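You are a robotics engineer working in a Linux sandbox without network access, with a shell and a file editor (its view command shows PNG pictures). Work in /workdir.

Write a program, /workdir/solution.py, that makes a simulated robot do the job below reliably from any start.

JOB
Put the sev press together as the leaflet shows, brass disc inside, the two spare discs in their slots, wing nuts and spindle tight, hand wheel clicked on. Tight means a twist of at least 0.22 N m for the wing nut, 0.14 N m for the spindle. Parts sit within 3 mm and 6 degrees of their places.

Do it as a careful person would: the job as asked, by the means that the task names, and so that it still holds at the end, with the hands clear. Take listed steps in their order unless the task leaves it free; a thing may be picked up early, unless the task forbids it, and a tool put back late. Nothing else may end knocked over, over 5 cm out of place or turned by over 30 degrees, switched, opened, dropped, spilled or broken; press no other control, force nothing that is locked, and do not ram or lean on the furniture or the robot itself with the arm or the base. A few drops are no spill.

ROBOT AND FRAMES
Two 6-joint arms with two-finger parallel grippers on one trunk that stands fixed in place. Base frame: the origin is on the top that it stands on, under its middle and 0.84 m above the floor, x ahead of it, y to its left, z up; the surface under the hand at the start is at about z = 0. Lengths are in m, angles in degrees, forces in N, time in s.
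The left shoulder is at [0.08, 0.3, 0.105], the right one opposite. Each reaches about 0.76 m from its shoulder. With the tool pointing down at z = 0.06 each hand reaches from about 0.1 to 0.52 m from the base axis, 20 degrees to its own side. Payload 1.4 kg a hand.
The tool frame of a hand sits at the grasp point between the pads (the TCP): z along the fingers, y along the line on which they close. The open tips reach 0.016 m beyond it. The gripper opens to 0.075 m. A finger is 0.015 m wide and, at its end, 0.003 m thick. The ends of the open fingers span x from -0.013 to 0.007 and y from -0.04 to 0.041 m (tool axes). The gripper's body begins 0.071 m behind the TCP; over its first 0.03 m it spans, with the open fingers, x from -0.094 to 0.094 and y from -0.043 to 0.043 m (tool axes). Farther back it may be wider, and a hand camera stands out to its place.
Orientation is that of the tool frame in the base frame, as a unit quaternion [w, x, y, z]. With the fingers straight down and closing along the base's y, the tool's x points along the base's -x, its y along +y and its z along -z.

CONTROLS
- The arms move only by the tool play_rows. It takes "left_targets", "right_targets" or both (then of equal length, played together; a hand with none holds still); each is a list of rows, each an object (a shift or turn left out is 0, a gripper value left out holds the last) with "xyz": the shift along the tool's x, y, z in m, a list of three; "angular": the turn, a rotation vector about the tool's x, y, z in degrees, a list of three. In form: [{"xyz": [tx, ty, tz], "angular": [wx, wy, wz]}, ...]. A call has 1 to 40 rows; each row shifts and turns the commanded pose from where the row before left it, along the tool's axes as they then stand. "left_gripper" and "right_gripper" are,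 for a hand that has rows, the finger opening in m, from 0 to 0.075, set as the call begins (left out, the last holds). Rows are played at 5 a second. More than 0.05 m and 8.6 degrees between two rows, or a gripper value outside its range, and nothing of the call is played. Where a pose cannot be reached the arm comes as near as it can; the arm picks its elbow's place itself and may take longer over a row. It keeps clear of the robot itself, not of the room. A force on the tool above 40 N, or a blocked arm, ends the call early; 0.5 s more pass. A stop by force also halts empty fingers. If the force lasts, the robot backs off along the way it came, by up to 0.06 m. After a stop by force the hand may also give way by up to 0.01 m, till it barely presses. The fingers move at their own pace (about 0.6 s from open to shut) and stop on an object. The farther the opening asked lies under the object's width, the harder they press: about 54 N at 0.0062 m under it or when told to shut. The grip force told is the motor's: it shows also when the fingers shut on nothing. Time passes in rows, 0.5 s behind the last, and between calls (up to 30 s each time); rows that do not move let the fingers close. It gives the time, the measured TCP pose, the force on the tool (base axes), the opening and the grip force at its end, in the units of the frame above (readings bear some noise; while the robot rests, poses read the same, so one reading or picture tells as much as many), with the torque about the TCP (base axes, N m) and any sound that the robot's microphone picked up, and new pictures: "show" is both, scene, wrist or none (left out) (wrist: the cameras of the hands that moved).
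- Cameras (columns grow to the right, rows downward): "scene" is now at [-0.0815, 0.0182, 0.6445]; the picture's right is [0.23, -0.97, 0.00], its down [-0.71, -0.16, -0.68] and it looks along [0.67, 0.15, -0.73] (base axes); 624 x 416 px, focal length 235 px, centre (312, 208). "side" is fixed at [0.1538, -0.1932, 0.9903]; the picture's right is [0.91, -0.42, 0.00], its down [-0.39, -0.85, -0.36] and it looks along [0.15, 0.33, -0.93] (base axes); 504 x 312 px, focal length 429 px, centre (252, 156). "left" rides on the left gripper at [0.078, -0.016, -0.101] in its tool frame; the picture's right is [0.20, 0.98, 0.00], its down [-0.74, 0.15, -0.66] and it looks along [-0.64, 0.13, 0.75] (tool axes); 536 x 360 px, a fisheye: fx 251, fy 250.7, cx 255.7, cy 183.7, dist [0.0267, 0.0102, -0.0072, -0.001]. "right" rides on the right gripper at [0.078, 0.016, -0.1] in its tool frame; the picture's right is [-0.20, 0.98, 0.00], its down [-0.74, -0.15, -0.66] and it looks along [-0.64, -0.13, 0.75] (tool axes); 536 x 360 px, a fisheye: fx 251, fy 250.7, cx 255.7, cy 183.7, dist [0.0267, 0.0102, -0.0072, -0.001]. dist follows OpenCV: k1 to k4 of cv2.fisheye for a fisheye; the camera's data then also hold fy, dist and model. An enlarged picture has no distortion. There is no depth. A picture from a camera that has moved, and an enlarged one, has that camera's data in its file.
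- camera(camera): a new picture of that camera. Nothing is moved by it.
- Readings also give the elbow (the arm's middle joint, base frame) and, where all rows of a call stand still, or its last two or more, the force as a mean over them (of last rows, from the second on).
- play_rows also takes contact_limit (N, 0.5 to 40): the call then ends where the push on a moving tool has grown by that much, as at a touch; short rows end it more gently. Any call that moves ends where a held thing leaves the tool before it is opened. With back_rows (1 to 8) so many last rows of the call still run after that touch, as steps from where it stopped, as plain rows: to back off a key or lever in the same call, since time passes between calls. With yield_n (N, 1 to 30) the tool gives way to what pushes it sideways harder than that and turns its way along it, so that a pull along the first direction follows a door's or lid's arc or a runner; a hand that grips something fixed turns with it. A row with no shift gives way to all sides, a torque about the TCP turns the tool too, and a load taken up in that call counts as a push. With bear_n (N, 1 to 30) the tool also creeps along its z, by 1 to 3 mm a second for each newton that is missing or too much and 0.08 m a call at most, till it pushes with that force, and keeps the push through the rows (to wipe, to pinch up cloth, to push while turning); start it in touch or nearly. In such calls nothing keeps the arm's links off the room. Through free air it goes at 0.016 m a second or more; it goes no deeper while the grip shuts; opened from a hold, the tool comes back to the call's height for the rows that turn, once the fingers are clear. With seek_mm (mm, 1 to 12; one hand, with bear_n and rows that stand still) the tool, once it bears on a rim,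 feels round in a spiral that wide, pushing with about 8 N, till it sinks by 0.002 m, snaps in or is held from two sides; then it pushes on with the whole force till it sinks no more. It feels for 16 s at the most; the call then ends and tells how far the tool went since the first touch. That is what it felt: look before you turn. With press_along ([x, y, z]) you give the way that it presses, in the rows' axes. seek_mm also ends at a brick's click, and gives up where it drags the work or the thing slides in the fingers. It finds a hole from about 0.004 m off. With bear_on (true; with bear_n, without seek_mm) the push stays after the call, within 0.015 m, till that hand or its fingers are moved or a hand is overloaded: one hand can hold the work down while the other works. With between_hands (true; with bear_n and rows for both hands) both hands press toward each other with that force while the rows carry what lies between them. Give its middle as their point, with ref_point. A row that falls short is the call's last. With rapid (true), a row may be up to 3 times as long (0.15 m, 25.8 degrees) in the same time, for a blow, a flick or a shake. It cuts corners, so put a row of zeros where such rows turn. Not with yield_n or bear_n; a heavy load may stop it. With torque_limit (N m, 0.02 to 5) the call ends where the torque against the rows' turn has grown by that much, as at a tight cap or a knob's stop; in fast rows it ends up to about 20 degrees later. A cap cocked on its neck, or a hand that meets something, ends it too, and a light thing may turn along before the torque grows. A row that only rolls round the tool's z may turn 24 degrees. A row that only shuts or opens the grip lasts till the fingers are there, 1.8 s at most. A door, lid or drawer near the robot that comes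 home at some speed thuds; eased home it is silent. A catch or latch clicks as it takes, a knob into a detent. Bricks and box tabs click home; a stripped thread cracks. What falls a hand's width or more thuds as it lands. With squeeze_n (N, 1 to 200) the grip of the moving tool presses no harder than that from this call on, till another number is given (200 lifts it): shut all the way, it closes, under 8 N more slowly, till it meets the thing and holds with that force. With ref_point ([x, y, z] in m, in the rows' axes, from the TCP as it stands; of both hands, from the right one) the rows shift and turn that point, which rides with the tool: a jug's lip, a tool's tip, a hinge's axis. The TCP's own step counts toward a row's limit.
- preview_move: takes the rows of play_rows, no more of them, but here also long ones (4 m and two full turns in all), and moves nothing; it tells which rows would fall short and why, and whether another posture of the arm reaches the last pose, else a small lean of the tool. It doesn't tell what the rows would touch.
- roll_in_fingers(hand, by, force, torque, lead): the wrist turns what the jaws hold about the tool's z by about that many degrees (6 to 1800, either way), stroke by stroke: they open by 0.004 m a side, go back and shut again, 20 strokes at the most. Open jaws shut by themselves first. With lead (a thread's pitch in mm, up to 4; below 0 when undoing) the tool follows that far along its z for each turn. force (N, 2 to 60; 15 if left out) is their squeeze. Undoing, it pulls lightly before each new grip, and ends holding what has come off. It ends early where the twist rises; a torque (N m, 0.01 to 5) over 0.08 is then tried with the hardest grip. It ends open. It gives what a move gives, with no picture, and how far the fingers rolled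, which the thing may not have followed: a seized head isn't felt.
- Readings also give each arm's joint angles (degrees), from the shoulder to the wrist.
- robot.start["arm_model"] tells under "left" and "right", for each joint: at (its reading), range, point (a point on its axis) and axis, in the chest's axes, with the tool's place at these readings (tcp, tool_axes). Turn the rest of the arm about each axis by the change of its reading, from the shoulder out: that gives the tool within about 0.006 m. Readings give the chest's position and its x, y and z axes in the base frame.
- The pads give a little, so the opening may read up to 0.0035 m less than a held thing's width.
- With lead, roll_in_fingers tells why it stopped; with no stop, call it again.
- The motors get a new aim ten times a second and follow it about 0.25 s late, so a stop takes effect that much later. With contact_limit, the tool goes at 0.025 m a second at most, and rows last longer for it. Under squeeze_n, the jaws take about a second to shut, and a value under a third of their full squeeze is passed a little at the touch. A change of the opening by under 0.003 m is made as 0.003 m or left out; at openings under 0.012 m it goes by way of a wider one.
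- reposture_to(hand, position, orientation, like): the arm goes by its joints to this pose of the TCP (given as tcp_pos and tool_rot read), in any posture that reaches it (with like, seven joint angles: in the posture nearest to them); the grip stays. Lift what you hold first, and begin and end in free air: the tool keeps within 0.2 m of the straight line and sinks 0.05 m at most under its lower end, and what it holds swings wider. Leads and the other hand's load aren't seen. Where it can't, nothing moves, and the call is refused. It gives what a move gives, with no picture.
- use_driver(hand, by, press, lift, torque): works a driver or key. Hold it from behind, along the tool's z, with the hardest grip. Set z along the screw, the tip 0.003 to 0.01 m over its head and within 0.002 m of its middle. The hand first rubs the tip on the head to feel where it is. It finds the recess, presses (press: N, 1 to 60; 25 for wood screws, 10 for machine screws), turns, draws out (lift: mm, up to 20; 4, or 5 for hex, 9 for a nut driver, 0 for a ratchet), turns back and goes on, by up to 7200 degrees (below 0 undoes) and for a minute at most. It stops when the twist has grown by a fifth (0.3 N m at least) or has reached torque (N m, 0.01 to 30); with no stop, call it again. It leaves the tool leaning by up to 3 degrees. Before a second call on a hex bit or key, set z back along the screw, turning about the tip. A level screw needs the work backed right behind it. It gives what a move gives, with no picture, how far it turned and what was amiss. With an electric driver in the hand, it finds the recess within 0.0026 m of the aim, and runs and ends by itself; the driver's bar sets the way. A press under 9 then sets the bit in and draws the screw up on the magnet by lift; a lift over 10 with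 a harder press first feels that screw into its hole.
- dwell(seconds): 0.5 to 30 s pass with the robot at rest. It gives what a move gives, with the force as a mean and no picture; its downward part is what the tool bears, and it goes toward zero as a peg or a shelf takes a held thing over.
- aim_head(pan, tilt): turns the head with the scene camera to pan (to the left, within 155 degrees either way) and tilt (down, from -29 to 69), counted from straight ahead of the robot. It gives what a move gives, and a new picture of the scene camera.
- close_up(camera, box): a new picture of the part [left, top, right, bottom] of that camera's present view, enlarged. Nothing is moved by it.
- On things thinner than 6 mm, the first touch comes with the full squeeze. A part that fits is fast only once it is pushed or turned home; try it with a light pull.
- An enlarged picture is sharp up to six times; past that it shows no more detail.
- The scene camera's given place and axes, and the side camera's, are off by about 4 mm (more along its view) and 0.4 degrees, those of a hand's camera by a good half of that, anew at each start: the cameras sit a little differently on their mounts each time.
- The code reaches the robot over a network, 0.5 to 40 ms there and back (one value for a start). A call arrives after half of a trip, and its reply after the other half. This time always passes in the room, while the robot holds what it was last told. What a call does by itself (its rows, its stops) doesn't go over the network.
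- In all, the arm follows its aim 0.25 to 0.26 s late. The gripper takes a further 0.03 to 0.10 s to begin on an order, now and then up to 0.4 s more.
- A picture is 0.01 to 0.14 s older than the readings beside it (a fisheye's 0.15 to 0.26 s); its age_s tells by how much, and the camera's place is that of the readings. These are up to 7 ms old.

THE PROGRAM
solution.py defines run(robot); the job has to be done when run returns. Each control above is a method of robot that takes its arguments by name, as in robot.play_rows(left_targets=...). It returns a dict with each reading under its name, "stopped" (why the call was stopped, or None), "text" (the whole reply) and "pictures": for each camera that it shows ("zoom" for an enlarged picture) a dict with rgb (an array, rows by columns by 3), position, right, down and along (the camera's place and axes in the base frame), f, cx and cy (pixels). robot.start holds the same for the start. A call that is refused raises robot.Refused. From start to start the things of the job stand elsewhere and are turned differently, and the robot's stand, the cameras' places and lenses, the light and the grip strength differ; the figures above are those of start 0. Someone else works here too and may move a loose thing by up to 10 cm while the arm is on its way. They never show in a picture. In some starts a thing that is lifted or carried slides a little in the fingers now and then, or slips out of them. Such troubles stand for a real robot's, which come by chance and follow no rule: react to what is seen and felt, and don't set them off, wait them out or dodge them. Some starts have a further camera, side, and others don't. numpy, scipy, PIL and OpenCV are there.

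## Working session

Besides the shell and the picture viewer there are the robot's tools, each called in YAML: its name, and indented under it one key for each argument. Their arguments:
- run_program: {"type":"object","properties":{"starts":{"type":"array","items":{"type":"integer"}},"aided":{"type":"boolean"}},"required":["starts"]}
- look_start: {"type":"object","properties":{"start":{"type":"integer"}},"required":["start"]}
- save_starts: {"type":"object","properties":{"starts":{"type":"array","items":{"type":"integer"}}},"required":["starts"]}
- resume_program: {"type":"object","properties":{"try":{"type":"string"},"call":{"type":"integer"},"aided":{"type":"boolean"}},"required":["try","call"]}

Start 0 reads:
time: 0.0
left_tcp_pos: [0.3972, 0.2965, 0.1226]
left_tool_rot: [-0.012, 0.001, 1.0, -0.003]
left_wrist_force: [0.5, -0.3, 0.1]
left_wrist_torque: [-0.01, -0.02, -0.01]
left_grip_width: 0.0749
left_grip_force: 0.2
left_joint angles: [0.4, 25.9, 0.0, 73.4, 82.0, 89.7, 0.3]
left_elbow: [0.1961, 0.2989, 0.3421]
right_tcp_pos: [0.3989, -0.298, 0.127]
right_tool_rot: [-0.01, -0.006, 1.0, 0.002]
right_wrist_force: [0.7, -0.1, 0.5]
right_wrist_torque: [0.02, 0.01, 0.04]
right_grip_width: 0.0749
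right_grip_force: 0.1
right_joint angles: [0.3, 26.1, 0.0, 72.0, 82.9, 89.8, -0.4]
right_elbow: [0.196, -0.299, 0.342]
chest position: [0.0001, 0.0001, 0.105]
chest axes: [[1.0, 0.0, 0.0], [0.0, 1.0, 0.0], [0.0, 0.0, 1.0]]
head pan, tilt: [13.0, 46.8]
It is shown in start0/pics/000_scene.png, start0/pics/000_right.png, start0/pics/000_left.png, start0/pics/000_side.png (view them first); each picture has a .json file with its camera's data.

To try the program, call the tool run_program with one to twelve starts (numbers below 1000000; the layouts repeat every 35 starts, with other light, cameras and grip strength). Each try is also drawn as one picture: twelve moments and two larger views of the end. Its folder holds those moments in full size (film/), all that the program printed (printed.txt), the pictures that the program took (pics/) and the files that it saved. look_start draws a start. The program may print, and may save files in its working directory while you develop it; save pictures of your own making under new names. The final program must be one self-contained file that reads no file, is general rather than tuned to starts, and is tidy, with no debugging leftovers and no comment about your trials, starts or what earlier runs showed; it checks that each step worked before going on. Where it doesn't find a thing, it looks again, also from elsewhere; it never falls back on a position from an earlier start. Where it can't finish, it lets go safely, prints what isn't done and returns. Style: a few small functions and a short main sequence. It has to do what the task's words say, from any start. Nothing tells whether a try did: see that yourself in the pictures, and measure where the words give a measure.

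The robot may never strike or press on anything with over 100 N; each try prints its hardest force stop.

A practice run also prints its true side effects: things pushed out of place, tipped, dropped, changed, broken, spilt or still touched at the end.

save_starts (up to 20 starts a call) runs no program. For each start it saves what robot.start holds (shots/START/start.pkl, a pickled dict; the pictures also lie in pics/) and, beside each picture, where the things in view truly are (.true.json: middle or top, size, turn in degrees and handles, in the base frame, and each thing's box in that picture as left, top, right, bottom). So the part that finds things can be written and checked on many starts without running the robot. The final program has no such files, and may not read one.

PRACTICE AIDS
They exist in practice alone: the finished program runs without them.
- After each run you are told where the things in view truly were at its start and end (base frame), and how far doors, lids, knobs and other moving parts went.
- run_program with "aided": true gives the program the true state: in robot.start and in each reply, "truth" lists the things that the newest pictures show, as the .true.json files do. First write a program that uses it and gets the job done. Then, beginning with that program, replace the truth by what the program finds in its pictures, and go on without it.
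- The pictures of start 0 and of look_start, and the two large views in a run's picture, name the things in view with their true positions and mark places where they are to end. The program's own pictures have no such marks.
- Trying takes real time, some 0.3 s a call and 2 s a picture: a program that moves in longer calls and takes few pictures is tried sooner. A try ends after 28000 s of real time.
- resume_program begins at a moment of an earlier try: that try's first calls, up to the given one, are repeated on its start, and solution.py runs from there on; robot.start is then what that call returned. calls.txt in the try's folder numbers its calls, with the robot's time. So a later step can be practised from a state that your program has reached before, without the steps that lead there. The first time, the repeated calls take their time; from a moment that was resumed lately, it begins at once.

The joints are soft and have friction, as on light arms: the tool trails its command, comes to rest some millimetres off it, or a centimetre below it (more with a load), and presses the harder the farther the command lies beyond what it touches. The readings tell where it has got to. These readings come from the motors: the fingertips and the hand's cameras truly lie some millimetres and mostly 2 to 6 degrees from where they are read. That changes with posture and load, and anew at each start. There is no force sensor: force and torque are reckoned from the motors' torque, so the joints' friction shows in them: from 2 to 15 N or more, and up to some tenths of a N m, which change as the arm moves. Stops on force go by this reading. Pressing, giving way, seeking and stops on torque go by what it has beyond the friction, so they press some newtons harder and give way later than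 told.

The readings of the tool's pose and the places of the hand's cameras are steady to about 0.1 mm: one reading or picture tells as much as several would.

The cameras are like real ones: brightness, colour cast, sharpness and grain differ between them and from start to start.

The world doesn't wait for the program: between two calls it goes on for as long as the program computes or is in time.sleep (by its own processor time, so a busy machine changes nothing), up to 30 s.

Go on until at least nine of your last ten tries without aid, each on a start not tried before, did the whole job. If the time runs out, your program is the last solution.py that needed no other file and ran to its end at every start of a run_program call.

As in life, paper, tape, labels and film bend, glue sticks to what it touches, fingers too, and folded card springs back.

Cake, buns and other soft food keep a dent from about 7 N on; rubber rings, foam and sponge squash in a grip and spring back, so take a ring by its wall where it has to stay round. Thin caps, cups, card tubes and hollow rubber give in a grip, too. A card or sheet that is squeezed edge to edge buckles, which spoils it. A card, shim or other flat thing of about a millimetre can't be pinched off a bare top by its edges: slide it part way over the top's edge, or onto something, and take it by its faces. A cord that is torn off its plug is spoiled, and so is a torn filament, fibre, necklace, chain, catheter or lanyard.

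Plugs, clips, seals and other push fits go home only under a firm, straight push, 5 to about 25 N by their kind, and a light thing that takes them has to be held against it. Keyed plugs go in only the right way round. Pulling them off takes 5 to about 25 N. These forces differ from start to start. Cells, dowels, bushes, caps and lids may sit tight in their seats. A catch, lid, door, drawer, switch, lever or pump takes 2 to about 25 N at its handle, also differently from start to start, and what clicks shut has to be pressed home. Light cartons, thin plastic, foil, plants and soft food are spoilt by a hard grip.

```bash
cd /workdir; ls -laR . | head -50; nproc; free -g; python3 -c "import cv2, scipy, numpy; print(cv2.__version__, scipy.__version__, numpy.__version__)"; pip list 2>/dev/null | head -80
```

```text
.:
total 16
drwxr-xr-x  4 agent agent 4096 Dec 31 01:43 .
drwxr-xr-x 22 root  root  4096 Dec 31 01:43 ..
drwxr-xr-x  2 agent agent 4096 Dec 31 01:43 pics
drwxr-xr-x  3 agent agent 4096 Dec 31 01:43 start0

./pics:
total 8
drwxr-xr-x 2 agent agent 4096 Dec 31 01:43 .
drwxr-xr-x 4 agent agent 4096 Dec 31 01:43 ..

./start0:
total 12
drwxr-xr-x 3 agent agent 4096 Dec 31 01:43 .
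drwxr-xr-x 4 agent agent 4096 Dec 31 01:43 ..
drwxr-xr-x 2 agent agent 4096 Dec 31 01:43 pics

./start0/pics:
total 1256
drwxr-xr-x 2 agent agent   4096 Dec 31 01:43 .
drwxr-xr-x 3 agent agent   4096 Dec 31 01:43 ..
-rw-r--r-- 1 agent agent    268 Jan  1  1970 000_left.json
-rw-r--r-- 1 agent agent 308257 Jan  1  1970 000_left.png
-rw-r--r-- 1 agent agent    273 Jan  1  1970 000_right.json
-rw-r--r-- 1 agent agent 292147 Jan  1  1970 000_right.png
-rw-r--r-- 1 agent agent    199 Jan  1  1970 000_scene.json
-rw-r--r-- 1 agent agent 386016 Jan  1  1970 000_scene.png
-rw-r--r-- 1 agent agent    195 Jan  1  1970 000_side.json
-rw-r--r-- 1 agent agent 265395 Jan  1  1970 000_side.png
2
               total        used        free      shared  buff/cache   available
Mem:               3           0           3           0           0           3
Swap:              0           0           0
4.12.0 1.16.1 2.3.5
```

View /workdir/start0/pics/000_scene.png

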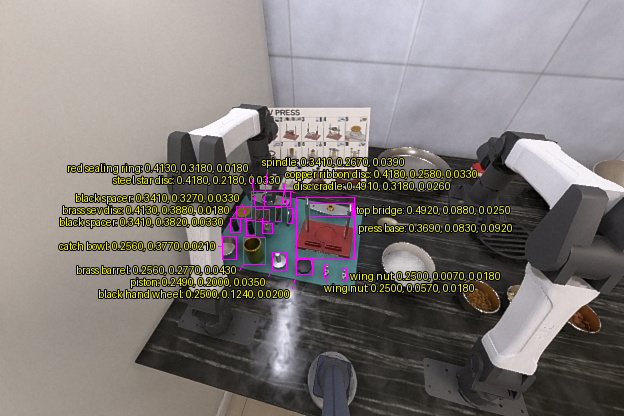

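View /workdir/start0/pics/000_side.png

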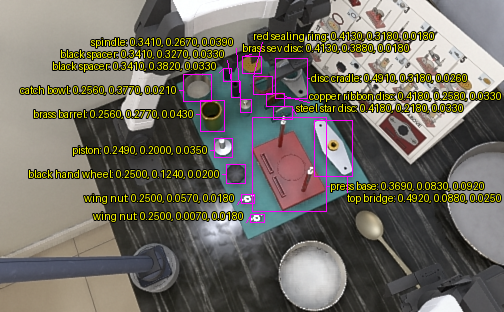

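View /workdir/start0/pics/000_left.png

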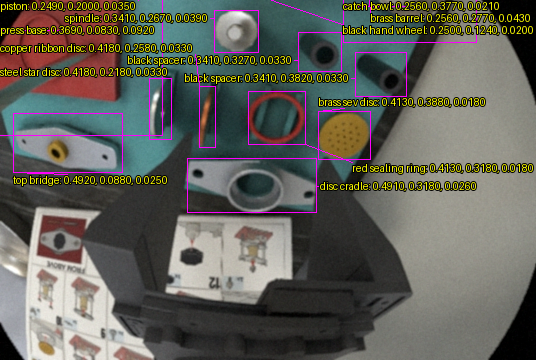

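View /workdir/start0/pics/000_right.png

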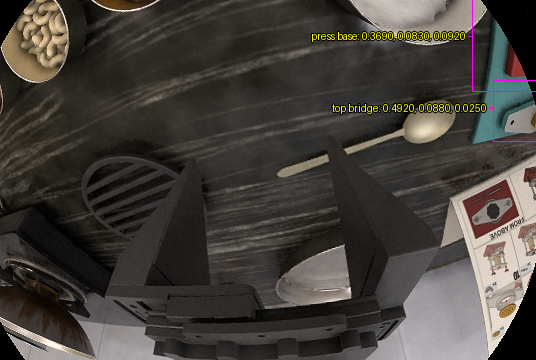

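save_starts:
  starts: [0,1,2,3,4,5,6,7,8,9,10,11,12,13,14,15,16,17,18,19]

```text
shots/0: start.pkl, pics/000_scene.true.json, pics/000_right.true.json, pics/000_left.true.json, pics/000_side.true.json
shots/1: start.pkl, pics/000_scene.true.json, pics/000_right.true.json, pics/000_left.true.json, pics/000_side.true.json
shots/2: start.pkl, pics/000_scene.true.json, pics/000_right.true.json, pics/000_left.true.json, pics/000_side.true.json
shots/3: start.pkl, pics/000_scene.true.json, pics/000_right.true.json, pics/000_left.true.json, pics/000_side.true.json
shots/4: start.pkl, pics/000_scene.true.json, pics/000_right.true.json, pics/000_left.true.json, pics/000_side.true.json
shots/5: start.pkl, pics/000_scene.true.json, pics/000_right.true.json, pics/000_left.true.json, pics/000_side.true.json
shots/6: start.pkl, pics/000_scene.true.json, pics/000_right.true.json, pics/000_left.true.json, pics/000_side.true.json
shots/7: start.pkl, pics/000_scene.true.json, pics/000_right.true.json, pics/000_left.true.json, pics/000_side.true.json
shots/8: start.pkl, pics/000_scene.true.json, pics/000_right.true.json, pics/000_left.true.json, pics/000_side.true.json
shots/9: start.pkl, pics/000_scene.true.json, pics/000_right.true.json, pics/000_left.true.json, pics/000_side.true.json
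shots/10: start.pkl, pics/000_scene.true.json, pics/000_right.true.json, pics/000_left.true.json, pics/000_side.true.json
shots/11: start.pkl, pics/000_scene.true.json, pics/000_right.true.json, pics/000_left.true.json, pics/000_side.true.json
shots/12: start.pkl, pics/000_scene.true.json, pics/000_right.true.json, pics/000_left.true.json, pics/000_side.true.json
shots/13: start.pkl, pics/000_scene.true.json, pics/000_right.true.json, pics/000_left.true.json, pics/000_side.true.json
shots/14: start.pkl, pics/000_scene.true.json, pics/000_right.true.json, pics/000_left.true.json, pics/000_side.true.json
shots/15: start.pkl, pics/000_scene.true.json, pics/000_right.true.json, pics/000_left.true.json, pics/000_side.true.json
shots/16: start.pkl, pics/000_scene.true.json, pics/000_right.true.json, pics/000_left.true.json, pics/000_side.true.json
shots/17: start.pkl, pics/000_scene.true.json, pics/000_right.true.json, pics/000_left.true.json, pics/000_side.true.json
shots/18: start.pkl, pics/000_scene.true.json, pics/000_right.true.json, pics/000_left.true.json, pics/000_side.true.json
shots/19: start.pkl, pics/000_scene.true.json, pics/000_right.true.json, pics/000_left.true.json, pics/000_side.true.json
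```

```bash
cd /workdir; cat start0/pics/*.json; ls -R shots | head -40; python3 --version; python3 -c "import sklearn" ; python3 -c "import torch"; python3 -c "import matplotlib"; python3 -c "import numba"; which gcc g++ cc
```

```text
{"position": [0.3215, 0.2803, 0.2253], "right": [-0.2009, 0.9796, -0.0], "down": [0.7543, 0.1548, 0.6381], "along": [0.625, 0.1283, -0.77], "f": 251.0, "cx": 255.7, "cy": 183.7, "fy": 250.7, "dist": [0.0267, 0.0102, -0.0072, -0.001], "model": "fisheye", "age_s": 0.17}{"position": [0.3219, -0.2837, 0.229], "right": [0.1904, 0.9817, -0.001], "down": [0.7521, -0.1453, 0.6429], "along": [0.631, -0.1232, -0.766], "f": 251.0, "cx": 255.7, "cy": 183.7, "fy": 250.7, "dist": [0.0267, 0.0102, -0.0072, -0.001], "model": "fisheye", "age_s": 0.239}{"position": [-0.0815, 0.0182, 0.6445], "right": [0.2257, -0.9742, 0.0], "down": [-0.7105, -0.1646, -0.6841], "along": [0.6665, 0.1544, -0.7294], "f": 235.4, "cx": 312.0, "cy": 208.0, "age_s": 0.045}{"position": [0.1538, -0.1932, 0.9903], "right": [0.9077, -0.4196, 0.0], "down": [-0.3914, -0.8469, -0.36], "along": [0.151, 0.3268, -0.933], "f": 428.6, "cx": 252.0, "cy": 156.0, "age_s": 0.023}shots:
0
1
10
11
12
13
14
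15
16
17
18
19
2
3
4
5
6
7
8
9

shots/0:
pics
start.pkl

shots/0/pics:
000_left.json
000_left.png
000_left.true.json
000_right.json
000_right.png
000_right.true.json
000_scene.json
000_scene.png
000_scene.true.json
000_side.json
000_side.png
000_side.true.json

Python 3.13.15Traceback (most recent call last):
  File "<string>", line 1, in <module>
    import sklearn
ModuleNotFoundError: No module named 'sklearn'
Traceback (most recent call last):
  File "<string>", line 1, in <module>
    import torch
ModuleNotFoundError: No module named 'torch'
Traceback (most recent call last):
  File "<string>", line 1, in <module>
    import matplotlib
ModuleNotFoundError: No module named 'matplotlib'
Traceback (most recent call last):
  File "<string>", line 1, in <module>
    import numba
ModuleNotFoundError: No module named 'numba'
which: no gcc in (/usr/local/sbin:/usr/local/bin:/usr/sbin:/usr/bin:/sbin:/bin)
which: no g++ in (/usr/local/sbin:/usr/local/bin:/usr/sbin:/usr/bin:/sbin:/bin)
which: no cc in (/usr/local/sbin:/usr/local/bin:/usr/sbin:/usr/bin:/sbin:/bin)
```

save_starts:
  starts: [20,21,22,23,24,25,26,27,28,29,30,31,32,33,34,35,36,37,38,39]

```text
shots/20: start.pkl, pics/000_scene.true.json, pics/000_right.true.json, pics/000_left.true.json, pics/000_side.true.json
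shots/21: start.pkl, pics/000_scene.true.json, pics/000_right.true.json, pics/000_left.true.json, pics/000_side.true.json
shots/22: start.pkl, pics/000_scene.true.json, pics/000_right.true.json, pics/000_left.true.json, pics/000_side.true.json
shots/23: start.pkl, pics/000_scene.true.json, pics/000_right.true.json, pics/000_left.true.json, pics/000_side.true.json
shots/24: start.pkl, pics/000_scene.true.json, pics/000_right.true.json, pics/000_left.true.json, pics/000_side.true.json
shots/25: start.pkl, pics/000_scene.true.json, pics/000_right.true.json, pics/000_left.true.json, pics/000_side.true.json
shots/26: start.pkl, pics/000_scene.true.json, pics/000_right.true.json, pics/000_left.true.json, pics/000_side.true.json
shots/27: start.pkl, pics/000_scene.true.json, pics/000_right.true.json, pics/000_left.true.json, pics/000_side.true.json
shots/28: start.pkl, pics/000_scene.true.json, pics/000_right.true.json, pics/000_left.true.json, pics/000_side.true.json
shots/29: start.pkl, pics/000_scene.true.json, pics/000_right.true.json, pics/000_left.true.json, pics/000_side.true.json
shots/30: start.pkl, pics/000_scene.true.json, pics/000_right.true.json, pics/000_left.true.json, pics/000_side.true.json
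shots/31: start.pkl, pics/000_scene.true.json, pics/000_right.true.json, pics/000_left.true.json, pics/000_side.true.json
shots/32: start.pkl, pics/000_scene.true.json, pics/000_right.true.json, pics/000_left.true.json, pics/000_side.true.json
shots/33: start.pkl, pics/000_scene.true.json, pics/000_right.true.json, pics/000_left.true.json, pics/000_side.true.json
shots/34: start.pkl, pics/000_scene.true.json, pics/000_right.true.json, pics/000_left.true.json, pics/000_side.true.json
shots/35: start.pkl, pics/000_scene.true.json, pics/000_right.true.json, pics/000_left.true.json, pics/000_side.true.json
shots/36: start.pkl, pics/000_scene.true.json, pics/000_right.true.json, pics/000_left.true.json, pics/000_side.true.json
shots/37: start.pkl, pics/000_scene.true.json, pics/000_right.true.json, pics/000_left.true.json, pics/000_side.true.json
shots/38: start.pkl, pics/000_scene.true.json, pics/000_right.true.json, pics/000_left.true.json, pics/000_side.true.json
shots/39: start.pkl, pics/000_scene.true.json, pics/000_right.true.json, pics/000_left.true.json, pics/000_side.true.json
```

```bash
cd /workdir; cat shots/0/pics/000_scene.true.json; echo; python3 -c "
import pickle
d=pickle.load(open('shots/0/start.pkl','rb'))
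for k,v in d.items():
    if k=='pictures':
        for c,p in v.items(): print(c,{a:(b if a!='rgb' else b.shape) for a,b in p.items()})
    else: print(k, repr(v))
"
```

```text
{"time_s": 0.0, "things": [{"name": "press base", "centre": [0.369, 0.083, 0.092], "size": [0.17, 0.115, 0.169], "yaw": -90.0, "tilt": 0, "foot_top_z": [0.008, 0.177], "box": [296, 197, 354, 259]}, {"name": "catch bowl", "centre": [0.256, 0.377, 0.021], "size": [0.072, 0.07, 0.027], "yaw": -90.0, "tilt": 0, "foot_top_z": [0.008, 0.035], "box": [222, 236, 236, 259]}, {"name": "black spacer", "centre": [0.341, 0.382, 0.033], "size": [0.02, 0.019, 0.05], "yaw": -90.0, "tilt": 0, "foot_top_z": [0.008, 0.058], "box": [230, 218, 240, 232]}, {"name": "black spacer", "centre": [0.341, 0.327, 0.033], "size": [0.02, 0.019, 0.05], "yaw": -90.0, "tilt": 0, "foot_top_z": [0.008, 0.058], "box": [246, 220, 255, 235]}, {"name": "disc cradle", "centre": [0.491, 0.318, 0.026], "size": [0.152, 0.06, 0.019], "yaw": -90.0, "tilt": 0, "foot_top_z": [0.016, 0.035], "box": [251, 191, 290, 206]}, {"name": "brass sev disc", "centre": [0.413, 0.388, 0.018], "size": [0.051, 0.051, 0.003], "yaw": -90.0, "tilt": 0, "foot_top_z": [0.016, 0.019], "box": [236, 206, 251, 218]}, {"name": "steel star disc", "centre": [0.418, 0.218, 0.033], "size": [0.051, 0.051, 0.003], "yaw": -180.0, "tilt": 90, "foot_top_z": [0.006, 0.061], "box": [287, 208, 292, 223]}, {"name": "copper ribbon disc", "centre": [0.418, 0.258, 0.033], "size": [0.051, 0.051, 0.003], "yaw": -180.0, "tilt": 90, "foot_top_z": [0.006, 0.061], "box": [275, 207, 281, 221]}, {"name": "red sealing ring", "centre": [0.413, 0.318, 0.018], "size": [0.051, 0.051, 0.004], "yaw": -90.0, "tilt": 0, "foot_top_z": [0.016, 0.02], "box": [255, 209, 269, 221]}, {"name": "brass barrel",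 "centre": [0.256, 0.277, 0.043], "size": [0.051, 0.051, 0.069], "yaw": -90.0, "tilt": 0, "foot_top_z": [0.008, 0.077], "box": [243, 237, 265, 264]}, {"name": "piston", "centre": [0.249, 0.2, 0.035], "size": [0.042, 0.042, 0.054], "yaw": -90.0, "tilt": 0, "foot_top_z": [0.008, 0.062], "box": [272, 252, 286, 270]}, {"name": "top bridge", "centre": [0.492, 0.088, 0.025], "size": [0.152, 0.052, 0.018], "yaw": -90.0, "tilt": 0, "foot_top_z": [0.016, 0.034], "box": [309, 203, 352, 216]}, {"name": "wing nut", "centre": [0.25, 0.057, 0.018], "size": [0.035, 0.015, 0.021], "yaw": 0.0, "tilt": 0, "foot_top_z": [0.008, 0.029], "box": [324, 265, 329, 277]}, {"name": "wing nut", "centre": [0.25, 0.007, 0.018], "size": [0.035, 0.015, 0.021], "yaw": 0.0, "tilt": 0, "foot_top_z": [0.008, 0.029], "box": [341, 268, 346, 280]}, {"name": "spindle", "centre": [0.341, 0.267, 0.039], "size": [0.028, 0.028, 0.061], "yaw": -90.0, "tilt": 0, "foot_top_z": [0.009, 0.07], "box": [262, 223, 272, 233]}, {"name": "black hand wheel", "centre": [0.25, 0.124, 0.02], "size": [0.045, 0.045, 0.023], "yaw": -90.0, "tilt": 0, "foot_top_z": [0.008, 0.031], "box": [296, 258, 312, 274]}]}
stopped None
text 'time: 0.0\nleft_tcp_pos: [0.3972, 0.2965, 0.1226]\nleft_tool_rot: [-0.012, 0.001, 1.0, -0.003]\nleft_wrist_force: [0.5, -0.3, 0.1]\nleft_wrist_torque: [-0.01, -0.02, -0.01]\nleft_grip_width: 0.0749\nleft_grip_force: 0.2\nleft_joint angles: [0.4, 25.9, 0.0, 73.4, 82.0, 89.7, 0.3]\nleft_elbow: [0.1961, 0.2989, 0.3421]\nright_tcp_pos: [0.3989, -0.298, 0.127]\nright_tool_rot: [-0.01, -0.006, 1.0, 0.002]\nright_wrist_force: [0.7, -0.1, 0.5]\nright_wrist_torque: [0.02, 0.01, 0.04]\nright_grip_width: 0.0749\nright_grip_force: 0.1\nright_joint angles: [0.3, 26.1, 0.0, 72.0, 82.9, 89.8, -0.4]\nright_elbow: [0.196, -0.299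, 0.342]\nchest position: [0.0001, 0.0001, 0.105]\nchest axes: [[1.0, 0.0, 0.0], [0.0, 1.0, 0.0], [0.0, 0.0, 1.0]]\nhead pan, tilt: [13.0, 46.8]'
time 0.0
left_tcp_pos [0.3972, 0.2965, 0.1226]
left_tool_rot [-0.012, 0.001, 1.0, -0.003]
left_wrist_force [0.5, -0.3, 0.1]
left_wrist_torque [-0.01, -0.02, -0.01]
left_grip_width 0.0749
left_grip_force 0.2
left_joint angles [0.4, 25.9, 0.0, 73.4, 82.0, 89.7, 0.3]
left_elbow [0.1961, 0.2989, 0.3421]
right_tcp_pos [0.3989, -0.298, 0.127]
right_tool_rot [-0.01, -0.006, 1.0, 0.002]
right_wrist_force [0.7, -0.1, 0.5]
right_wrist_torque [0.02, 0.01, 0.04]
right_grip_width 0.0749
right_grip_force 0.1
right_joint angles [0.3, 26.1, 0.0, 72.0, 82.9, 89.8, -0.4]
right_elbow [0.196, -0.299, 0.342]
chest position [0.0001, 0.0001, 0.105]
chest axes [[1.0, 0.0, 0.0], [0.0, 1.0, 0.0], [0.0, 0.0, 1.0]]
head pan, tilt [13.0, 46.8]
scene {'position': array([-0.0815,  0.0182,  0.6445]), 'right': array([ 0.2257, -0.9742,  0.    ]), 'down': array([-0.7105, -0.1646, -0.6841]), 'along': array([ 0.6665,  0.1544, -0.7294]), 'f': 235.4, 'cx': 312.0, 'cy': 208.0, 'age_s': 0.045, 'rgb': (416, 624, 3)}
right {'position': array([ 0.3219, -0.2837,  0.229 ]), 'right': array([ 0.1904,  0.9817, -0.001 ]), 'down': array([ 0.7521, -0.1453,  0.6429]), 'along': array([ 0.631 , -0.1232, -0.766 ]), 'f': 251.0, 'cx': 255.7, 'cy': 183.7, 'fy': 250.7, 'dist': array([ 0.0267,  0.0102, -0.0072, -0.001 ]), 'model': 'fisheye', 'age_s': 0.239, 'rgb': (360, 536, 3)}
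left {'position': array([0.3215, 0.2803, 0.2253]), 'right': array([-0.2009,  0.9796, -0.    ]), 'down': array([0.7543, 0.1548, 0.6381]), 'along': array([ 0.625 ,  0.1283, -0.77  ]), 'f': 251.0, 'cx': 255.7, 'cy': 183.7, 'fy': 250.7, 'dist': array([ 0.0267,  0.0102, -0.0072, -0.001 ]), 'model': 'fisheye', 'age_s': 0.17, 'rgb': (360, 536, 3)}
side {'position': array([ 0.1538, -0.1932,  0.9903]), 'right': array([ 0.9077, -0.4196,  0.    ]), 'down': array([-0.3914, -0.8469, -0.36  ]), 'along': array([ 0.151 ,  0.3268, -0.933 ]), 'f': 428.6, 'cx': 252.0, 'cy': 156.0, 'age_s': 0.023, 'rgb': (312, 504, 3)}
arm_model {'left': {'at': [0.41, 25.95, 0.0, 73.43, 82.02, 89.73, 0.32], 'range': [[-148.0, 173.0], [-88.0, 118.0], [0.0, 0.0], [2.0, 175.0], [-88.0, 88.0], [2.0, 178.0], [-118.0, 118.0]], 'point': [[0.06, 0.3, -0.0409], [0.08, 0.2998, 0.0], [0.08, 0.2998, 0.0], [0.1955, 0.299, 0.2374], [0.447, 0.2972, 0.2567], [0.4847, 0.297, 0.1818], [0.4443, 0.2971, 0.1474]], 'axis': [[0.0, 0.0, -1.0], [0.0071, 1.0, 0.0], [0.0, 0.0, 0.0], [0.0071, 1.0, 0.0], [0.0071, 1.0, 0.0], [0.9997, -0.0071, -0.0244], [0.0244, 0.0046, 0.9997]], 'slides': [False, False, False, False, False, False, False], 'tcp': [0.3971, 0.2966, 0.0176], 'tool_axes': [[-0.9997, 0.0015, 0.0244], [0.0014, 1.0, -0.0046], [-0.0244, -0.0046, -0.9997]]}, 'right': {'at': [0.33, 26.15, 0.0, 72.04, 82.86, 89.83, -0.42], 'range': [[-148.0, 173.0], [-88.0, 118.0], [0.0, 0.0], [2.0, 175.0], [-88.0, 88.0], [2.0, 178.0], [-118.0, 118.0]], 'point': [[0.06, -0.3, -0.0409], [0.08, -0.2999, 0.0], [0.08, -0.2999, 0.0], [0.1963, -0.2992, 0.237], [0.4474, -0.2977, 0.2615], [0.4855, -0.2975, 0.1868], [0.4454, -0.2977, 0.1522]], 'axis': [[0.0, 0.0, 1.0], [-0.0058, 1.0, 0.0], [0.0, 0.0, 0.0], [-0.0058, 1.0, 0.0], [-0.0058, 1.0, 0.0], [-0.9998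, -0.0058, 0.0184], [-0.0184, 0.0029, -0.9998]], 'slides': [False, False, False, False, False, False, False], 'tcp': [0.399, -0.2979, 0.0221], 'tool_axes': [[-0.9997, -0.013, 0.0183], [-0.013, 0.9999, 0.0031], [-0.0184, 0.0029, -0.9998]]}}
```

```bash
cd /workdir; cat > solution.py <<'EOF'
import numpy as np, pickle
def run(robot):
    r = robot.close_up(camera="scene", box=[250, 100, 380, 190])
    print(r["text"])
    print({k:(v if k!='rgb' else v.shape) for k,v in r["pictures"]["zoom"].items()})
    r = robot.close_up(camera="side", box=[300, 0, 504, 170])
    r = robot.close_up(camera="side", box=[170, 40, 370, 240])
    r = robot.close_up(camera="scene", box=[210, 180, 370, 295])
    r = robot.close_up(camera="left", box=[150, 0, 420, 220])
    print({k:(v if k!='rgb' else v.shape) for k,v in r["pictures"]["zoom"].items()})
    # move left arm out of the way
    rows=[{"xyz":[0.02,0.02,-0.02]}]*8
    r = robot.play_rows(left_targets=rows, show="both")
    print(r["text"])
    print({k:v for k,v in r.items() if k not in ('text','pictures')})
    r = robot.close_up(camera="scene", box=[250, 100, 380, 190])
    r = robot.close_up(camera="scene", box=[255, 105, 320, 150])
    r = robot.close_up(camera="scene", box=[310, 105, 375, 150])
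    r = robot.close_up(camera="scene", box=[255, 145, 320, 190])
    r = robot.close_up(camera="scene", box=[310, 145, 375, 190])
    r = robot.close_up(camera="scene", box=[210, 180, 370, 295])
    r = robot.close_up(camera="side", box=[170, 40, 370, 240])
EOF
python3 - <<'EOF'
import json
for s in range(40):
    t=json.load(open(f'/workdir/shots/{s}/pics/000_scene.true.json'))['things']
    print(s, ' '.join(f"{x['name'].split()[-1][:5] if x['name'].split()[-1]!='disc' else x['name'][:5]}({x['centre'][0]:.2f},{x['centre'][1]:.2f},{x['yaw']:.0f})" for x in t))
EOF
```

```text
0 base(0.37,0.08,-90) bowl(0.26,0.38,-90) space(0.34,0.38,-90) space(0.34,0.33,-90) cradl(0.49,0.32,-90) brass(0.41,0.39,-90) steel(0.42,0.22,-180) coppe(0.42,0.26,-180) ring(0.41,0.32,-90) barre(0.26,0.28,-90) pisto(0.25,0.20,-90) bridg(0.49,0.09,-90) nut(0.25,0.06,0) nut(0.25,0.01,0) spind(0.34,0.27,-90) wheel(0.25,0.12,-90)
1 base(0.37,0.17,-91) bowl(0.26,0.47,-91) space(0.34,0.47,-91) space(0.34,0.41,-91) cradl(0.49,0.40,-91) brass(0.42,0.47,-91) steel(0.42,0.30,179) coppe(0.42,0.34,179) ring(0.42,0.40,-91) barre(0.26,0.37,-91) pisto(0.25,0.29,-91) bridg(0.49,0.17,-91) nut(0.25,0.15,-1) nut(0.25,0.10,-1) spind(0.34,0.35,-91) wheel(0.25,0.21,-91)
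2 base(0.35,0.17,-84) bowl(0.21,0.45,-84) space(0.29,0.47,-84) space(0.30,0.41,-84) cradl(0.45,0.42,-84) brass(0.37,0.48,-84) steel(0.39,0.31,-174) coppe(0.39,0.35,-174) ring(0.37,0.41,-84) barre(0.22,0.35,-84) pisto(0.22,0.28,-84) bridg(0.48,0.19,-84) nut(0.24,0.14,6) nut(0.24,0.09,6) spind(0.31,0.35,-84) wheel(0.23,0.20,-84)
3 base(0.35,0.06,-89) bowl(0.23,0.35,-89) space(0.32,0.36,-89) space(0.32,0.31,-89) cradl(0.47,0.30,-89) brass(0.39,0.37,-89) steel(0.40,0.20,-179) coppe(0.40,0.24,-179) ring(0.39,0.30,-89) barre(0.23,0.26,-89) pisto(0.23,0.18,-89) bridg(0.47,0.07,-89) nut(0.23,0.04,1) nut(0.23,-0.01,1) spind(0.32,0.25,-89) wheel(0.23,0.10,-89)
4 base(0.37,0.08,-84) bowl(0.23,0.36,-84) space(0.31,0.37,-84) space(0.32,0.32,-84) cradl(0.47,0.32,-84) brass(0.38,0.39,-84) steel(0.41,0.22,-174) coppe(0.40,0.26,-174) ring(0.39,0.32,-84) barre(0.24,0.26,-84) pisto(0.24,0.18,-84) bridg(0.49,0.09,-84) nut(0.25,0.04,6) nut(0.26,-0.01,6) spind(0.32,0.26,-84) wheel(0.25,0.11,-84)
5 base(0.35,0.07,-83) bowl(0.20,0.35,-83) space(0.29,0.36,-83) space(0.29,0.31,-83) cradl(0.44,0.32,-83) brass(0.36,0.38,-83) steel(0.38,0.21,-173) coppe(0.38,0.25,-173) ring(0.37,0.31,-83) barre(0.22,0.25,-83) pisto(0.22,0.17,-83) bridg(0.47,0.09,-83) nut(0.24,0.03,7) nut(0.24,-0.02,7) spind(0.30,0.25,-83) wheel(0.23,0.10,-83)
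6 base(0.36,0.17,-90) bowl(0.25,0.46,-90) space(0.33,0.47,-90) space(0.33,0.41,-90) cradl(0.48,0.40,-90) brass(0.41,0.47,-90) steel(0.41,0.30,-180) coppe(0.41,0.34,-180) ring(0.41,0.40,-90) barre(0.25,0.36,-90) pisto(0.24,0.28,-90) bridg(0.48,0.17,-90) nut(0.24,0.14,0) nut(0.24,0.09,0) spind(0.33,0.35,-90) wheel(0.24,0.21,-90)
7 base(0.36,0.12,-85) bowl(0.22,0.40,-85) space(0.31,0.42,-85) space(0.31,0.36,-85) cradl(0.46,0.36,-85) brass(0.38,0.43,-85) steel(0.40,0.26,-175) coppe(0.39,0.30,-175) ring(0.38,0.36,-85) barre(0.23,0.30,-85) pisto(0.23,0.23,-85) bridg(0.48,0.14,-85) nut(0.24,0.08,5) nut(0.25,0.03,5) spind(0.32,0.30,-85) wheel(0.24,0.15,-85)
8 base(0.35,0.09,-93) bowl(0.25,0.39,-93) space(0.34,0.39,-93) space(0.33,0.33,-93) cradl(0.48,0.31,-93) brass(0.41,0.39,-93) steel(0.40,0.22,177) coppe(0.41,0.26,177) ring(0.40,0.32,-93) barre(0.24,0.29,-93) pisto(0.23,0.21,-93) bridg(0.47,0.08,-93) nut(0.23,0.07,-3) nut(0.22,0.02,-3) spind(0.33,0.27,-93) wheel(0.23,0.13,-93)
9 base(0.34,0.06,-87) bowl(0.22,0.35,-87) space(0.30,0.36,-87) space(0.30,0.30,-87) cradl(0.45,0.30,-87) brass(0.37,0.37,-87) steel(0.39,0.20,-177) coppe(0.38,0.24,-177) ring(0.38,0.30,-87) barre(0.22,0.25,-87) pisto(0.22,0.17,-87) bridg(0.47,0.07,-87) nut(0.23,0.03,3) nut(0.23,-0.02,3) spind(0.31,0.24,-87) wheel(0.22,0.10,-87)
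10 base(0.34,0.18,-96) bowl(0.26,0.48,-96) space(0.34,0.48,-96) space(0.34,0.42,-96) cradl(0.48,0.40,-96) brass(0.41,0.48,-96) steel(0.40,0.31,174) coppe(0.41,0.35,174) ring(0.41,0.41,-96) barre(0.25,0.38,-96) pisto(0.23,0.31,-96) bridg(0.46,0.17,-96) nut(0.22,0.17,-6) nut(0.21,0.12,-6) spind(0.33,0.36,-96) wheel(0.22,0.23,-96)
11 base(0.35,0.12,-88) bowl(0.23,0.41,-88) space(0.31,0.42,-88) space(0.32,0.37,-88) cradl(0.47,0.36,-88) brass(0.39,0.43,-88) steel(0.40,0.26,-178) coppe(0.40,0.30,-178) ring(0.39,0.36,-88) barre(0.23,0.31,-88) pisto(0.23,0.24,-88) bridg(0.48,0.13,-88) nut(0.24,0.09,2) nut(0.24,0.04,2) spind(0.32,0.31,-88) wheel(0.23,0.16,-88)
12 base(0.36,0.19,-90) bowl(0.26,0.49,-90) space(0.34,0.49,-90) space(0.34,0.43,-90) cradl(0.49,0.42,-90) brass(0.41,0.49,-90) steel(0.42,0.32,180) coppe(0.42,0.36,180) ring(0.41,0.42,-90) barre(0.25,0.39,-90) pisto(0.25,0.31,-90) bridg(0.49,0.19,-90) nut(0.25,0.17,0) nut(0.24,0.12,0) spind(0.34,0.38,-90) wheel(0.25,0.23,-90)
13 base(0.34,0.17,-90) bowl(0.23,0.47,-90) space(0.31,0.47,-90) space(0.31,0.42,-90) cradl(0.46,0.41,-90) brass(0.39,0.48,-90) steel(0.39,0.31,180) coppe(0.39,0.35,179) ring(0.38,0.41,-90) barre(0.23,0.37,-90) pisto(0.22,0.29,-90) bridg(0.46,0.18,-90) nut(0.22,0.15,0) nut(0.22,0.10,0) spind(0.31,0.36,-90) wheel(0.22,0.22,-90)
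14 base(0.36,0.17,-87) bowl(0.23,0.46,-87) space(0.32,0.47,-87) space(0.32,0.42,-87) cradl(0.47,0.41,-87) brass(0.39,0.48,-87) steel(0.40,0.31,-177) coppe(0.40,0.35,-177) ring(0.39,0.41,-87) barre(0.24,0.36,-87) pisto(0.23,0.29,-87) bridg(0.48,0.19,-87) nut(0.24,0.14,3) nut(0.24,0.09,3) spind(0.32,0.36,-87) wheel(0.24,0.21,-87)
15 base(0.35,0.19,-91) bowl(0.24,0.48,-91) space(0.33,0.49,-91) space(0.32,0.43,-91) cradl(0.47,0.42,-91) brass(0.40,0.49,-91) steel(0.40,0.32,179) coppe(0.40,0.36,179) ring(0.40,0.42,-91) barre(0.24,0.39,-91) pisto(0.23,0.31,-91) bridg(0.47,0.19,-91) nut(0.23,0.17,-1) nut(0.23,0.12,-1) spind(0.32,0.37,-91) wheel(0.23,0.23,-91)
16 base(0.35,0.19,-89) bowl(0.23,0.48,-89) space(0.32,0.49,-89) space(0.32,0.43,-89) cradl(0.47,0.42,-89) brass(0.39,0.49,-89) steel(0.40,0.32,-179) coppe(0.40,0.36,-179) ring(0.39,0.42,-89) barre(0.24,0.38,-89) pisto(0.23,0.30,-89) bridg(0.47,0.19,-89) nut(0.23,0.16,1) nut(0.23,0.11,1) spind(0.32,0.37,-89) wheel(0.23,0.23,-89)
17 base(0.36,0.13,-87) bowl(0.23,0.42,-87) space(0.32,0.43,-87) space(0.32,0.38,-87) cradl(0.47,0.37,-87) brass(0.39,0.44,-87) steel(0.40,0.27,-177) coppe(0.40,0.31,-177) ring(0.39,0.37,-87) barre(0.24,0.32,-87) pisto(0.23,0.24,-87) bridg(0.48,0.14,-87) nut(0.24,0.10,3) nut(0.24,0.05,3) spind(0.32,0.32,-87) wheel(0.24,0.17,-87)
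18 base(0.34,0.14,-88) bowl(0.22,0.43,-88) space(0.31,0.43,-88) space(0.31,0.38,-88) cradl(0.46,0.37,-88) brass(0.38,0.44,-88) steel(0.39,0.27,-178) coppe(0.39,0.31,-178) ring(0.38,0.37,-88) barre(0.23,0.33,-88) pisto(0.22,0.25,-88) bridg(0.47,0.14,-88) nut(0.23,0.11,2) nut(0.23,0.06,2) spind(0.31,0.32,-88) wheel(0.22,0.17,-88)
19 base(0.34,0.06,-89) bowl(0.22,0.35,-89) space(0.31,0.36,-89) space(0.31,0.30,-89) cradl(0.46,0.30,-89) brass(0.38,0.37,-89) steel(0.39,0.20,-179) coppe(0.39,0.24,-179) ring(0.38,0.30,-89) barre(0.23,0.25,-89) pisto(0.22,0.18,-89) bridg(0.46,0.07,-89) nut(0.22,0.03,1) nut(0.22,-0.02,1) spind(0.31,0.24,-89) wheel(0.22,0.10,-89)
20 base(0.37,0.17,-88) bowl(0.25,0.46,-88) space(0.33,0.47,-88) space(0.34,0.41,-88) cradl(0.48,0.41,-88) brass(0.41,0.48,-88) steel(0.41,0.31,-178) coppe(0.41,0.35,-178) ring(0.41,0.41,-88) barre(0.25,0.36,-88) pisto(0.25,0.28,-88) bridg(0.49,0.18,-88) nut(0.25,0.14,2) nut(0.25,0.09,2) spind(0.34,0.35,-88) wheel(0.25,0.21,-88)
21 base(0.36,0.11,-92) bowl(0.26,0.41,-92) space(0.34,0.41,-92) space(0.34,0.36,-92) cradl(0.49,0.34,-92) brass(0.41,0.41,-92) steel(0.41,0.24,177) coppe(0.41,0.28,177) ring(0.41,0.34,-92) barre(0.25,0.31,-92) pisto(0.24,0.23,-92) bridg(0.48,0.11,-92) nut(0.24,0.09,-2) nut(0.23,0.04,-2) spind(0.34,0.30,-92) wheel(0.24,0.16,-92)
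22 base(0.37,0.16,-88) bowl(0.24,0.45,-88) space(0.33,0.46,-88) space(0.33,0.40,-88) cradl(0.48,0.40,-88) brass(0.40,0.47,-88) steel(0.41,0.29,-178) coppe(0.41,0.34,-178) ring(0.40,0.40,-88) barre(0.25,0.35,-88) pisto(0.24,0.27,-88) bridg(0.49,0.17,-88) nut(0.25,0.13,2) nut(0.25,0.08,2) spind(0.33,0.34,-88) wheel(0.25,0.20,-88)
23 base(0.34,0.17,-92) bowl(0.24,0.47,-92) space(0.33,0.47,-92) space(0.33,0.41,-92) cradl(0.47,0.40,-92) brass(0.40,0.47,-92) steel(0.40,0.30,178) coppe(0.40,0.34,178) ring(0.40,0.40,-92) barre(0.24,0.37,-92) pisto(0.23,0.29,-92) bridg(0.47,0.17,-92) nut(0.22,0.15,-2) nut(0.22,0.10,-2) spind(0.32,0.35,-92) wheel(0.23,0.21,-92)
24 base(0.36,0.17,-91) bowl(0.25,0.47,-91) space(0.34,0.47,-91) space(0.33,0.42,-91) cradl(0.48,0.40,-91) brass(0.41,0.47,-91) steel(0.41,0.30,179) coppe(0.41,0.34,179) ring(0.41,0.41,-91) barre(0.25,0.37,-91) pisto(0.24,0.29,-91) bridg(0.48,0.17,-91) nut(0.24,0.15,-1) nut(0.24,0.10,-1) spind(0.33,0.36,-91) wheel(0.24,0.21,-91)
25 base(0.35,0.13,-93) bowl(0.26,0.43,-93) space(0.34,0.43,-93) space(0.34,0.37,-93) cradl(0.49,0.35,-93) brass(0.42,0.43,-93) steel(0.41,0.26,177) coppe(0.41,0.30,177) ring(0.41,0.36,-93) barre(0.25,0.33,-93) pisto(0.24,0.25,-93) bridg(0.48,0.12,-93) nut(0.23,0.11,-3) nut(0.23,0.06,-3) spind(0.34,0.31,-93) wheel(0.24,0.17,-93)
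26 base(0.37,0.08,-85) bowl(0.23,0.36,-85) space(0.32,0.38,-85) space(0.32,0.32,-85) cradl(0.47,0.32,-85) brass(0.39,0.39,-85) steel(0.41,0.22,-175) coppe(0.40,0.26,-175) ring(0.39,0.32,-85) barre(0.24,0.26,-85) pisto(0.24,0.19,-85) bridg(0.49,0.09,-85) nut(0.25,0.04,5) nut(0.26,-0.01,5) spind(0.33,0.26,-85) wheel(0.25,0.11,-85)
27 base(0.37,0.08,-90) bowl(0.25,0.38,-90) space(0.34,0.38,-90) space(0.34,0.33,-90) cradl(0.49,0.32,-90) brass(0.41,0.39,-90) steel(0.42,0.22,-180) coppe(0.42,0.26,-180) ring(0.41,0.32,-90) barre(0.25,0.28,-90) pisto(0.25,0.20,-90) bridg(0.49,0.09,-90) nut(0.25,0.06,0) nut(0.25,0.01,0) spind(0.34,0.27,-90) wheel(0.25,0.12,-90)
28 base(0.35,0.17,-84) bowl(0.21,0.45,-84) space(0.30,0.46,-84) space(0.30,0.41,-84) cradl(0.45,0.41,-84) brass(0.37,0.47,-84) steel(0.39,0.31,-174) coppe(0.39,0.35,-174) ring(0.38,0.41,-84) barre(0.22,0.35,-84) pisto(0.22,0.27,-84) bridg(0.48,0.18,-84) nut(0.24,0.13,6) nut(0.24,0.08,6) spind(0.31,0.35,-84) wheel(0.23,0.20,-84)
29 base(0.37,0.19,-89) bowl(0.25,0.48,-89) space(0.34,0.49,-89) space(0.34,0.43,-89) cradl(0.49,0.42,-89) brass(0.41,0.49,-89) steel(0.41,0.32,-179) coppe(0.41,0.36,-179) ring(0.41,0.42,-89) barre(0.25,0.38,-89) pisto(0.25,0.30,-89) bridg(0.49,0.19,-89) nut(0.25,0.16,1) nut(0.25,0.11,1) spind(0.34,0.37,-89) wheel(0.25,0.23,-89)
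30 base(0.36,0.18,-85) bowl(0.22,0.46,-85) space(0.30,0.47,-85) space(0.31,0.42,-85) cradl(0.46,0.42,-85) brass(0.38,0.48,-85) steel(0.40,0.32,-175) coppe(0.39,0.35,-175) ring(0.38,0.41,-85) barre(0.23,0.36,-85) pisto(0.23,0.28,-85) bridg(0.48,0.19,-85) nut(0.24,0.14,5) nut(0.25,0.09,5) spind(0.31,0.36,-85) wheel(0.24,0.21,-85)
31 base(0.36,0.17,-92) bowl(0.26,0.47,-92) space(0.34,0.47,-92) space(0.34,0.41,-92) cradl(0.49,0.40,-92) brass(0.42,0.47,-92) steel(0.42,0.30,178) coppe(0.42,0.34,178) ring(0.41,0.40,-92) barre(0.26,0.37,-92) pisto(0.25,0.29,-92) bridg(0.48,0.17,-92) nut(0.24,0.15,-2) nut(0.24,0.10,-2) spind(0.34,0.35,-92) wheel(0.24,0.21,-92)
32 base(0.34,0.16,-93) bowl(0.24,0.46,-93) space(0.33,0.46,-93) space(0.33,0.41,-93) cradl(0.47,0.39,-93) brass(0.40,0.46,-93) steel(0.40,0.29,177) coppe(0.40,0.33,177) ring(0.40,0.39,-93) barre(0.24,0.36,-93) pisto(0.23,0.29,-93) bridg(0.46,0.16,-93) nut(0.22,0.14,-3) nut(0.21,0.09,-3) spind(0.32,0.35,-93) wheel(0.22,0.21,-93)
33 base(0.35,0.07,-84) bowl(0.21,0.35,-84) space(0.29,0.36,-84) space(0.30,0.31,-84) cradl(0.45,0.31,-84) brass(0.36,0.38,-84) steel(0.39,0.21,-174) coppe(0.38,0.25,-174) ring(0.37,0.30,-84) barre(0.22,0.25,-84) pisto(0.22,0.17,-84) bridg(0.47,0.08,-84) nut(0.23,0.03,6) nut(0.24,-0.02,6) spind(0.30,0.25,-84) wheel(0.23,0.10,-84)
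34 base(0.36,0.17,-92) bowl(0.26,0.47,-92) space(0.35,0.47,-92) space(0.34,0.42,-92) cradl(0.49,0.40,-92) brass(0.42,0.48,-92) steel(0.42,0.31,178) coppe(0.42,0.35,178) ring(0.42,0.41,-92) barre(0.26,0.37,-92) pisto(0.25,0.29,-92) bridg(0.49,0.17,-92) nut(0.24,0.15,-2) nut(0.24,0.10,-2) spind(0.34,0.36,-92) wheel(0.25,0.22,-92)
35 base(0.37,0.08,-90) bowl(0.26,0.38,-90) space(0.34,0.38,-90) space(0.34,0.33,-90) cradl(0.49,0.32,-90) brass(0.41,0.39,-90) steel(0.42,0.22,-180) coppe(0.42,0.26,-180) ring(0.41,0.32,-90) barre(0.26,0.28,-90) pisto(0.25,0.20,-90) bridg(0.49,0.09,-90) nut(0.25,0.06,0) nut(0.25,0.01,0) spind(0.34,0.27,-90) wheel(0.25,0.12,-90)
36 base(0.37,0.17,-91) bowl(0.26,0.47,-91) space(0.34,0.47,-91) space(0.34,0.41,-91) cradl(0.49,0.40,-91) brass(0.42,0.47,-91) steel(0.42,0.30,179) coppe(0.42,0.34,179) ring(0.42,0.40,-91) barre(0.26,0.37,-91) pisto(0.25,0.29,-91) bridg(0.49,0.17,-91) nut(0.25,0.15,-1) nut(0.25,0.10,-1) spind(0.34,0.35,-91) wheel(0.25,0.21,-91)
37 base(0.35,0.17,-84) bowl(0.21,0.45,-84) space(0.29,0.47,-84) space(0.30,0.41,-84) cradl(0.45,0.42,-84) brass(0.37,0.48,-84) steel(0.39,0.31,-174) coppe(0.39,0.35,-174) ring(0.37,0.41,-84) barre(0.22,0.35,-84) pisto(0.22,0.28,-84) bridg(0.48,0.19,-84) nut(0.24,0.14,6) nut(0.24,0.09,6) spind(0.31,0.35,-84) wheel(0.23,0.20,-84)
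38 base(0.35,0.06,-89) bowl(0.23,0.35,-89) space(0.32,0.36,-89) space(0.32,0.31,-89) cradl(0.47,0.30,-89) brass(0.39,0.37,-89) steel(0.40,0.20,-179) coppe(0.40,0.24,-179) ring(0.39,0.30,-89) barre(0.23,0.26,-89) pisto(0.23,0.18,-89) bridg(0.47,0.07,-89) nut(0.23,0.04,1) nut(0.23,-0.01,1) spind(0.32,0.25,-89) wheel(0.23,0.10,-89)
39 base(0.37,0.08,-84) bowl(0.23,0.36,-84) space(0.31,0.37,-84) space(0.32,0.32,-84) cradl(0.47,0.32,-84) brass(0.38,0.39,-84) steel(0.41,0.22,-174) coppe(0.40,0.26,-174) ring(0.39,0.32,-84) barre(0.24,0.26,-84) pisto(0.24,0.18,-84) bridg(0.49,0.09,-84) nut(0.25,0.04,6) nut(0.26,-0.01,6) spind(0.32,0.26,-84) wheel(0.25,0.11,-84)
```

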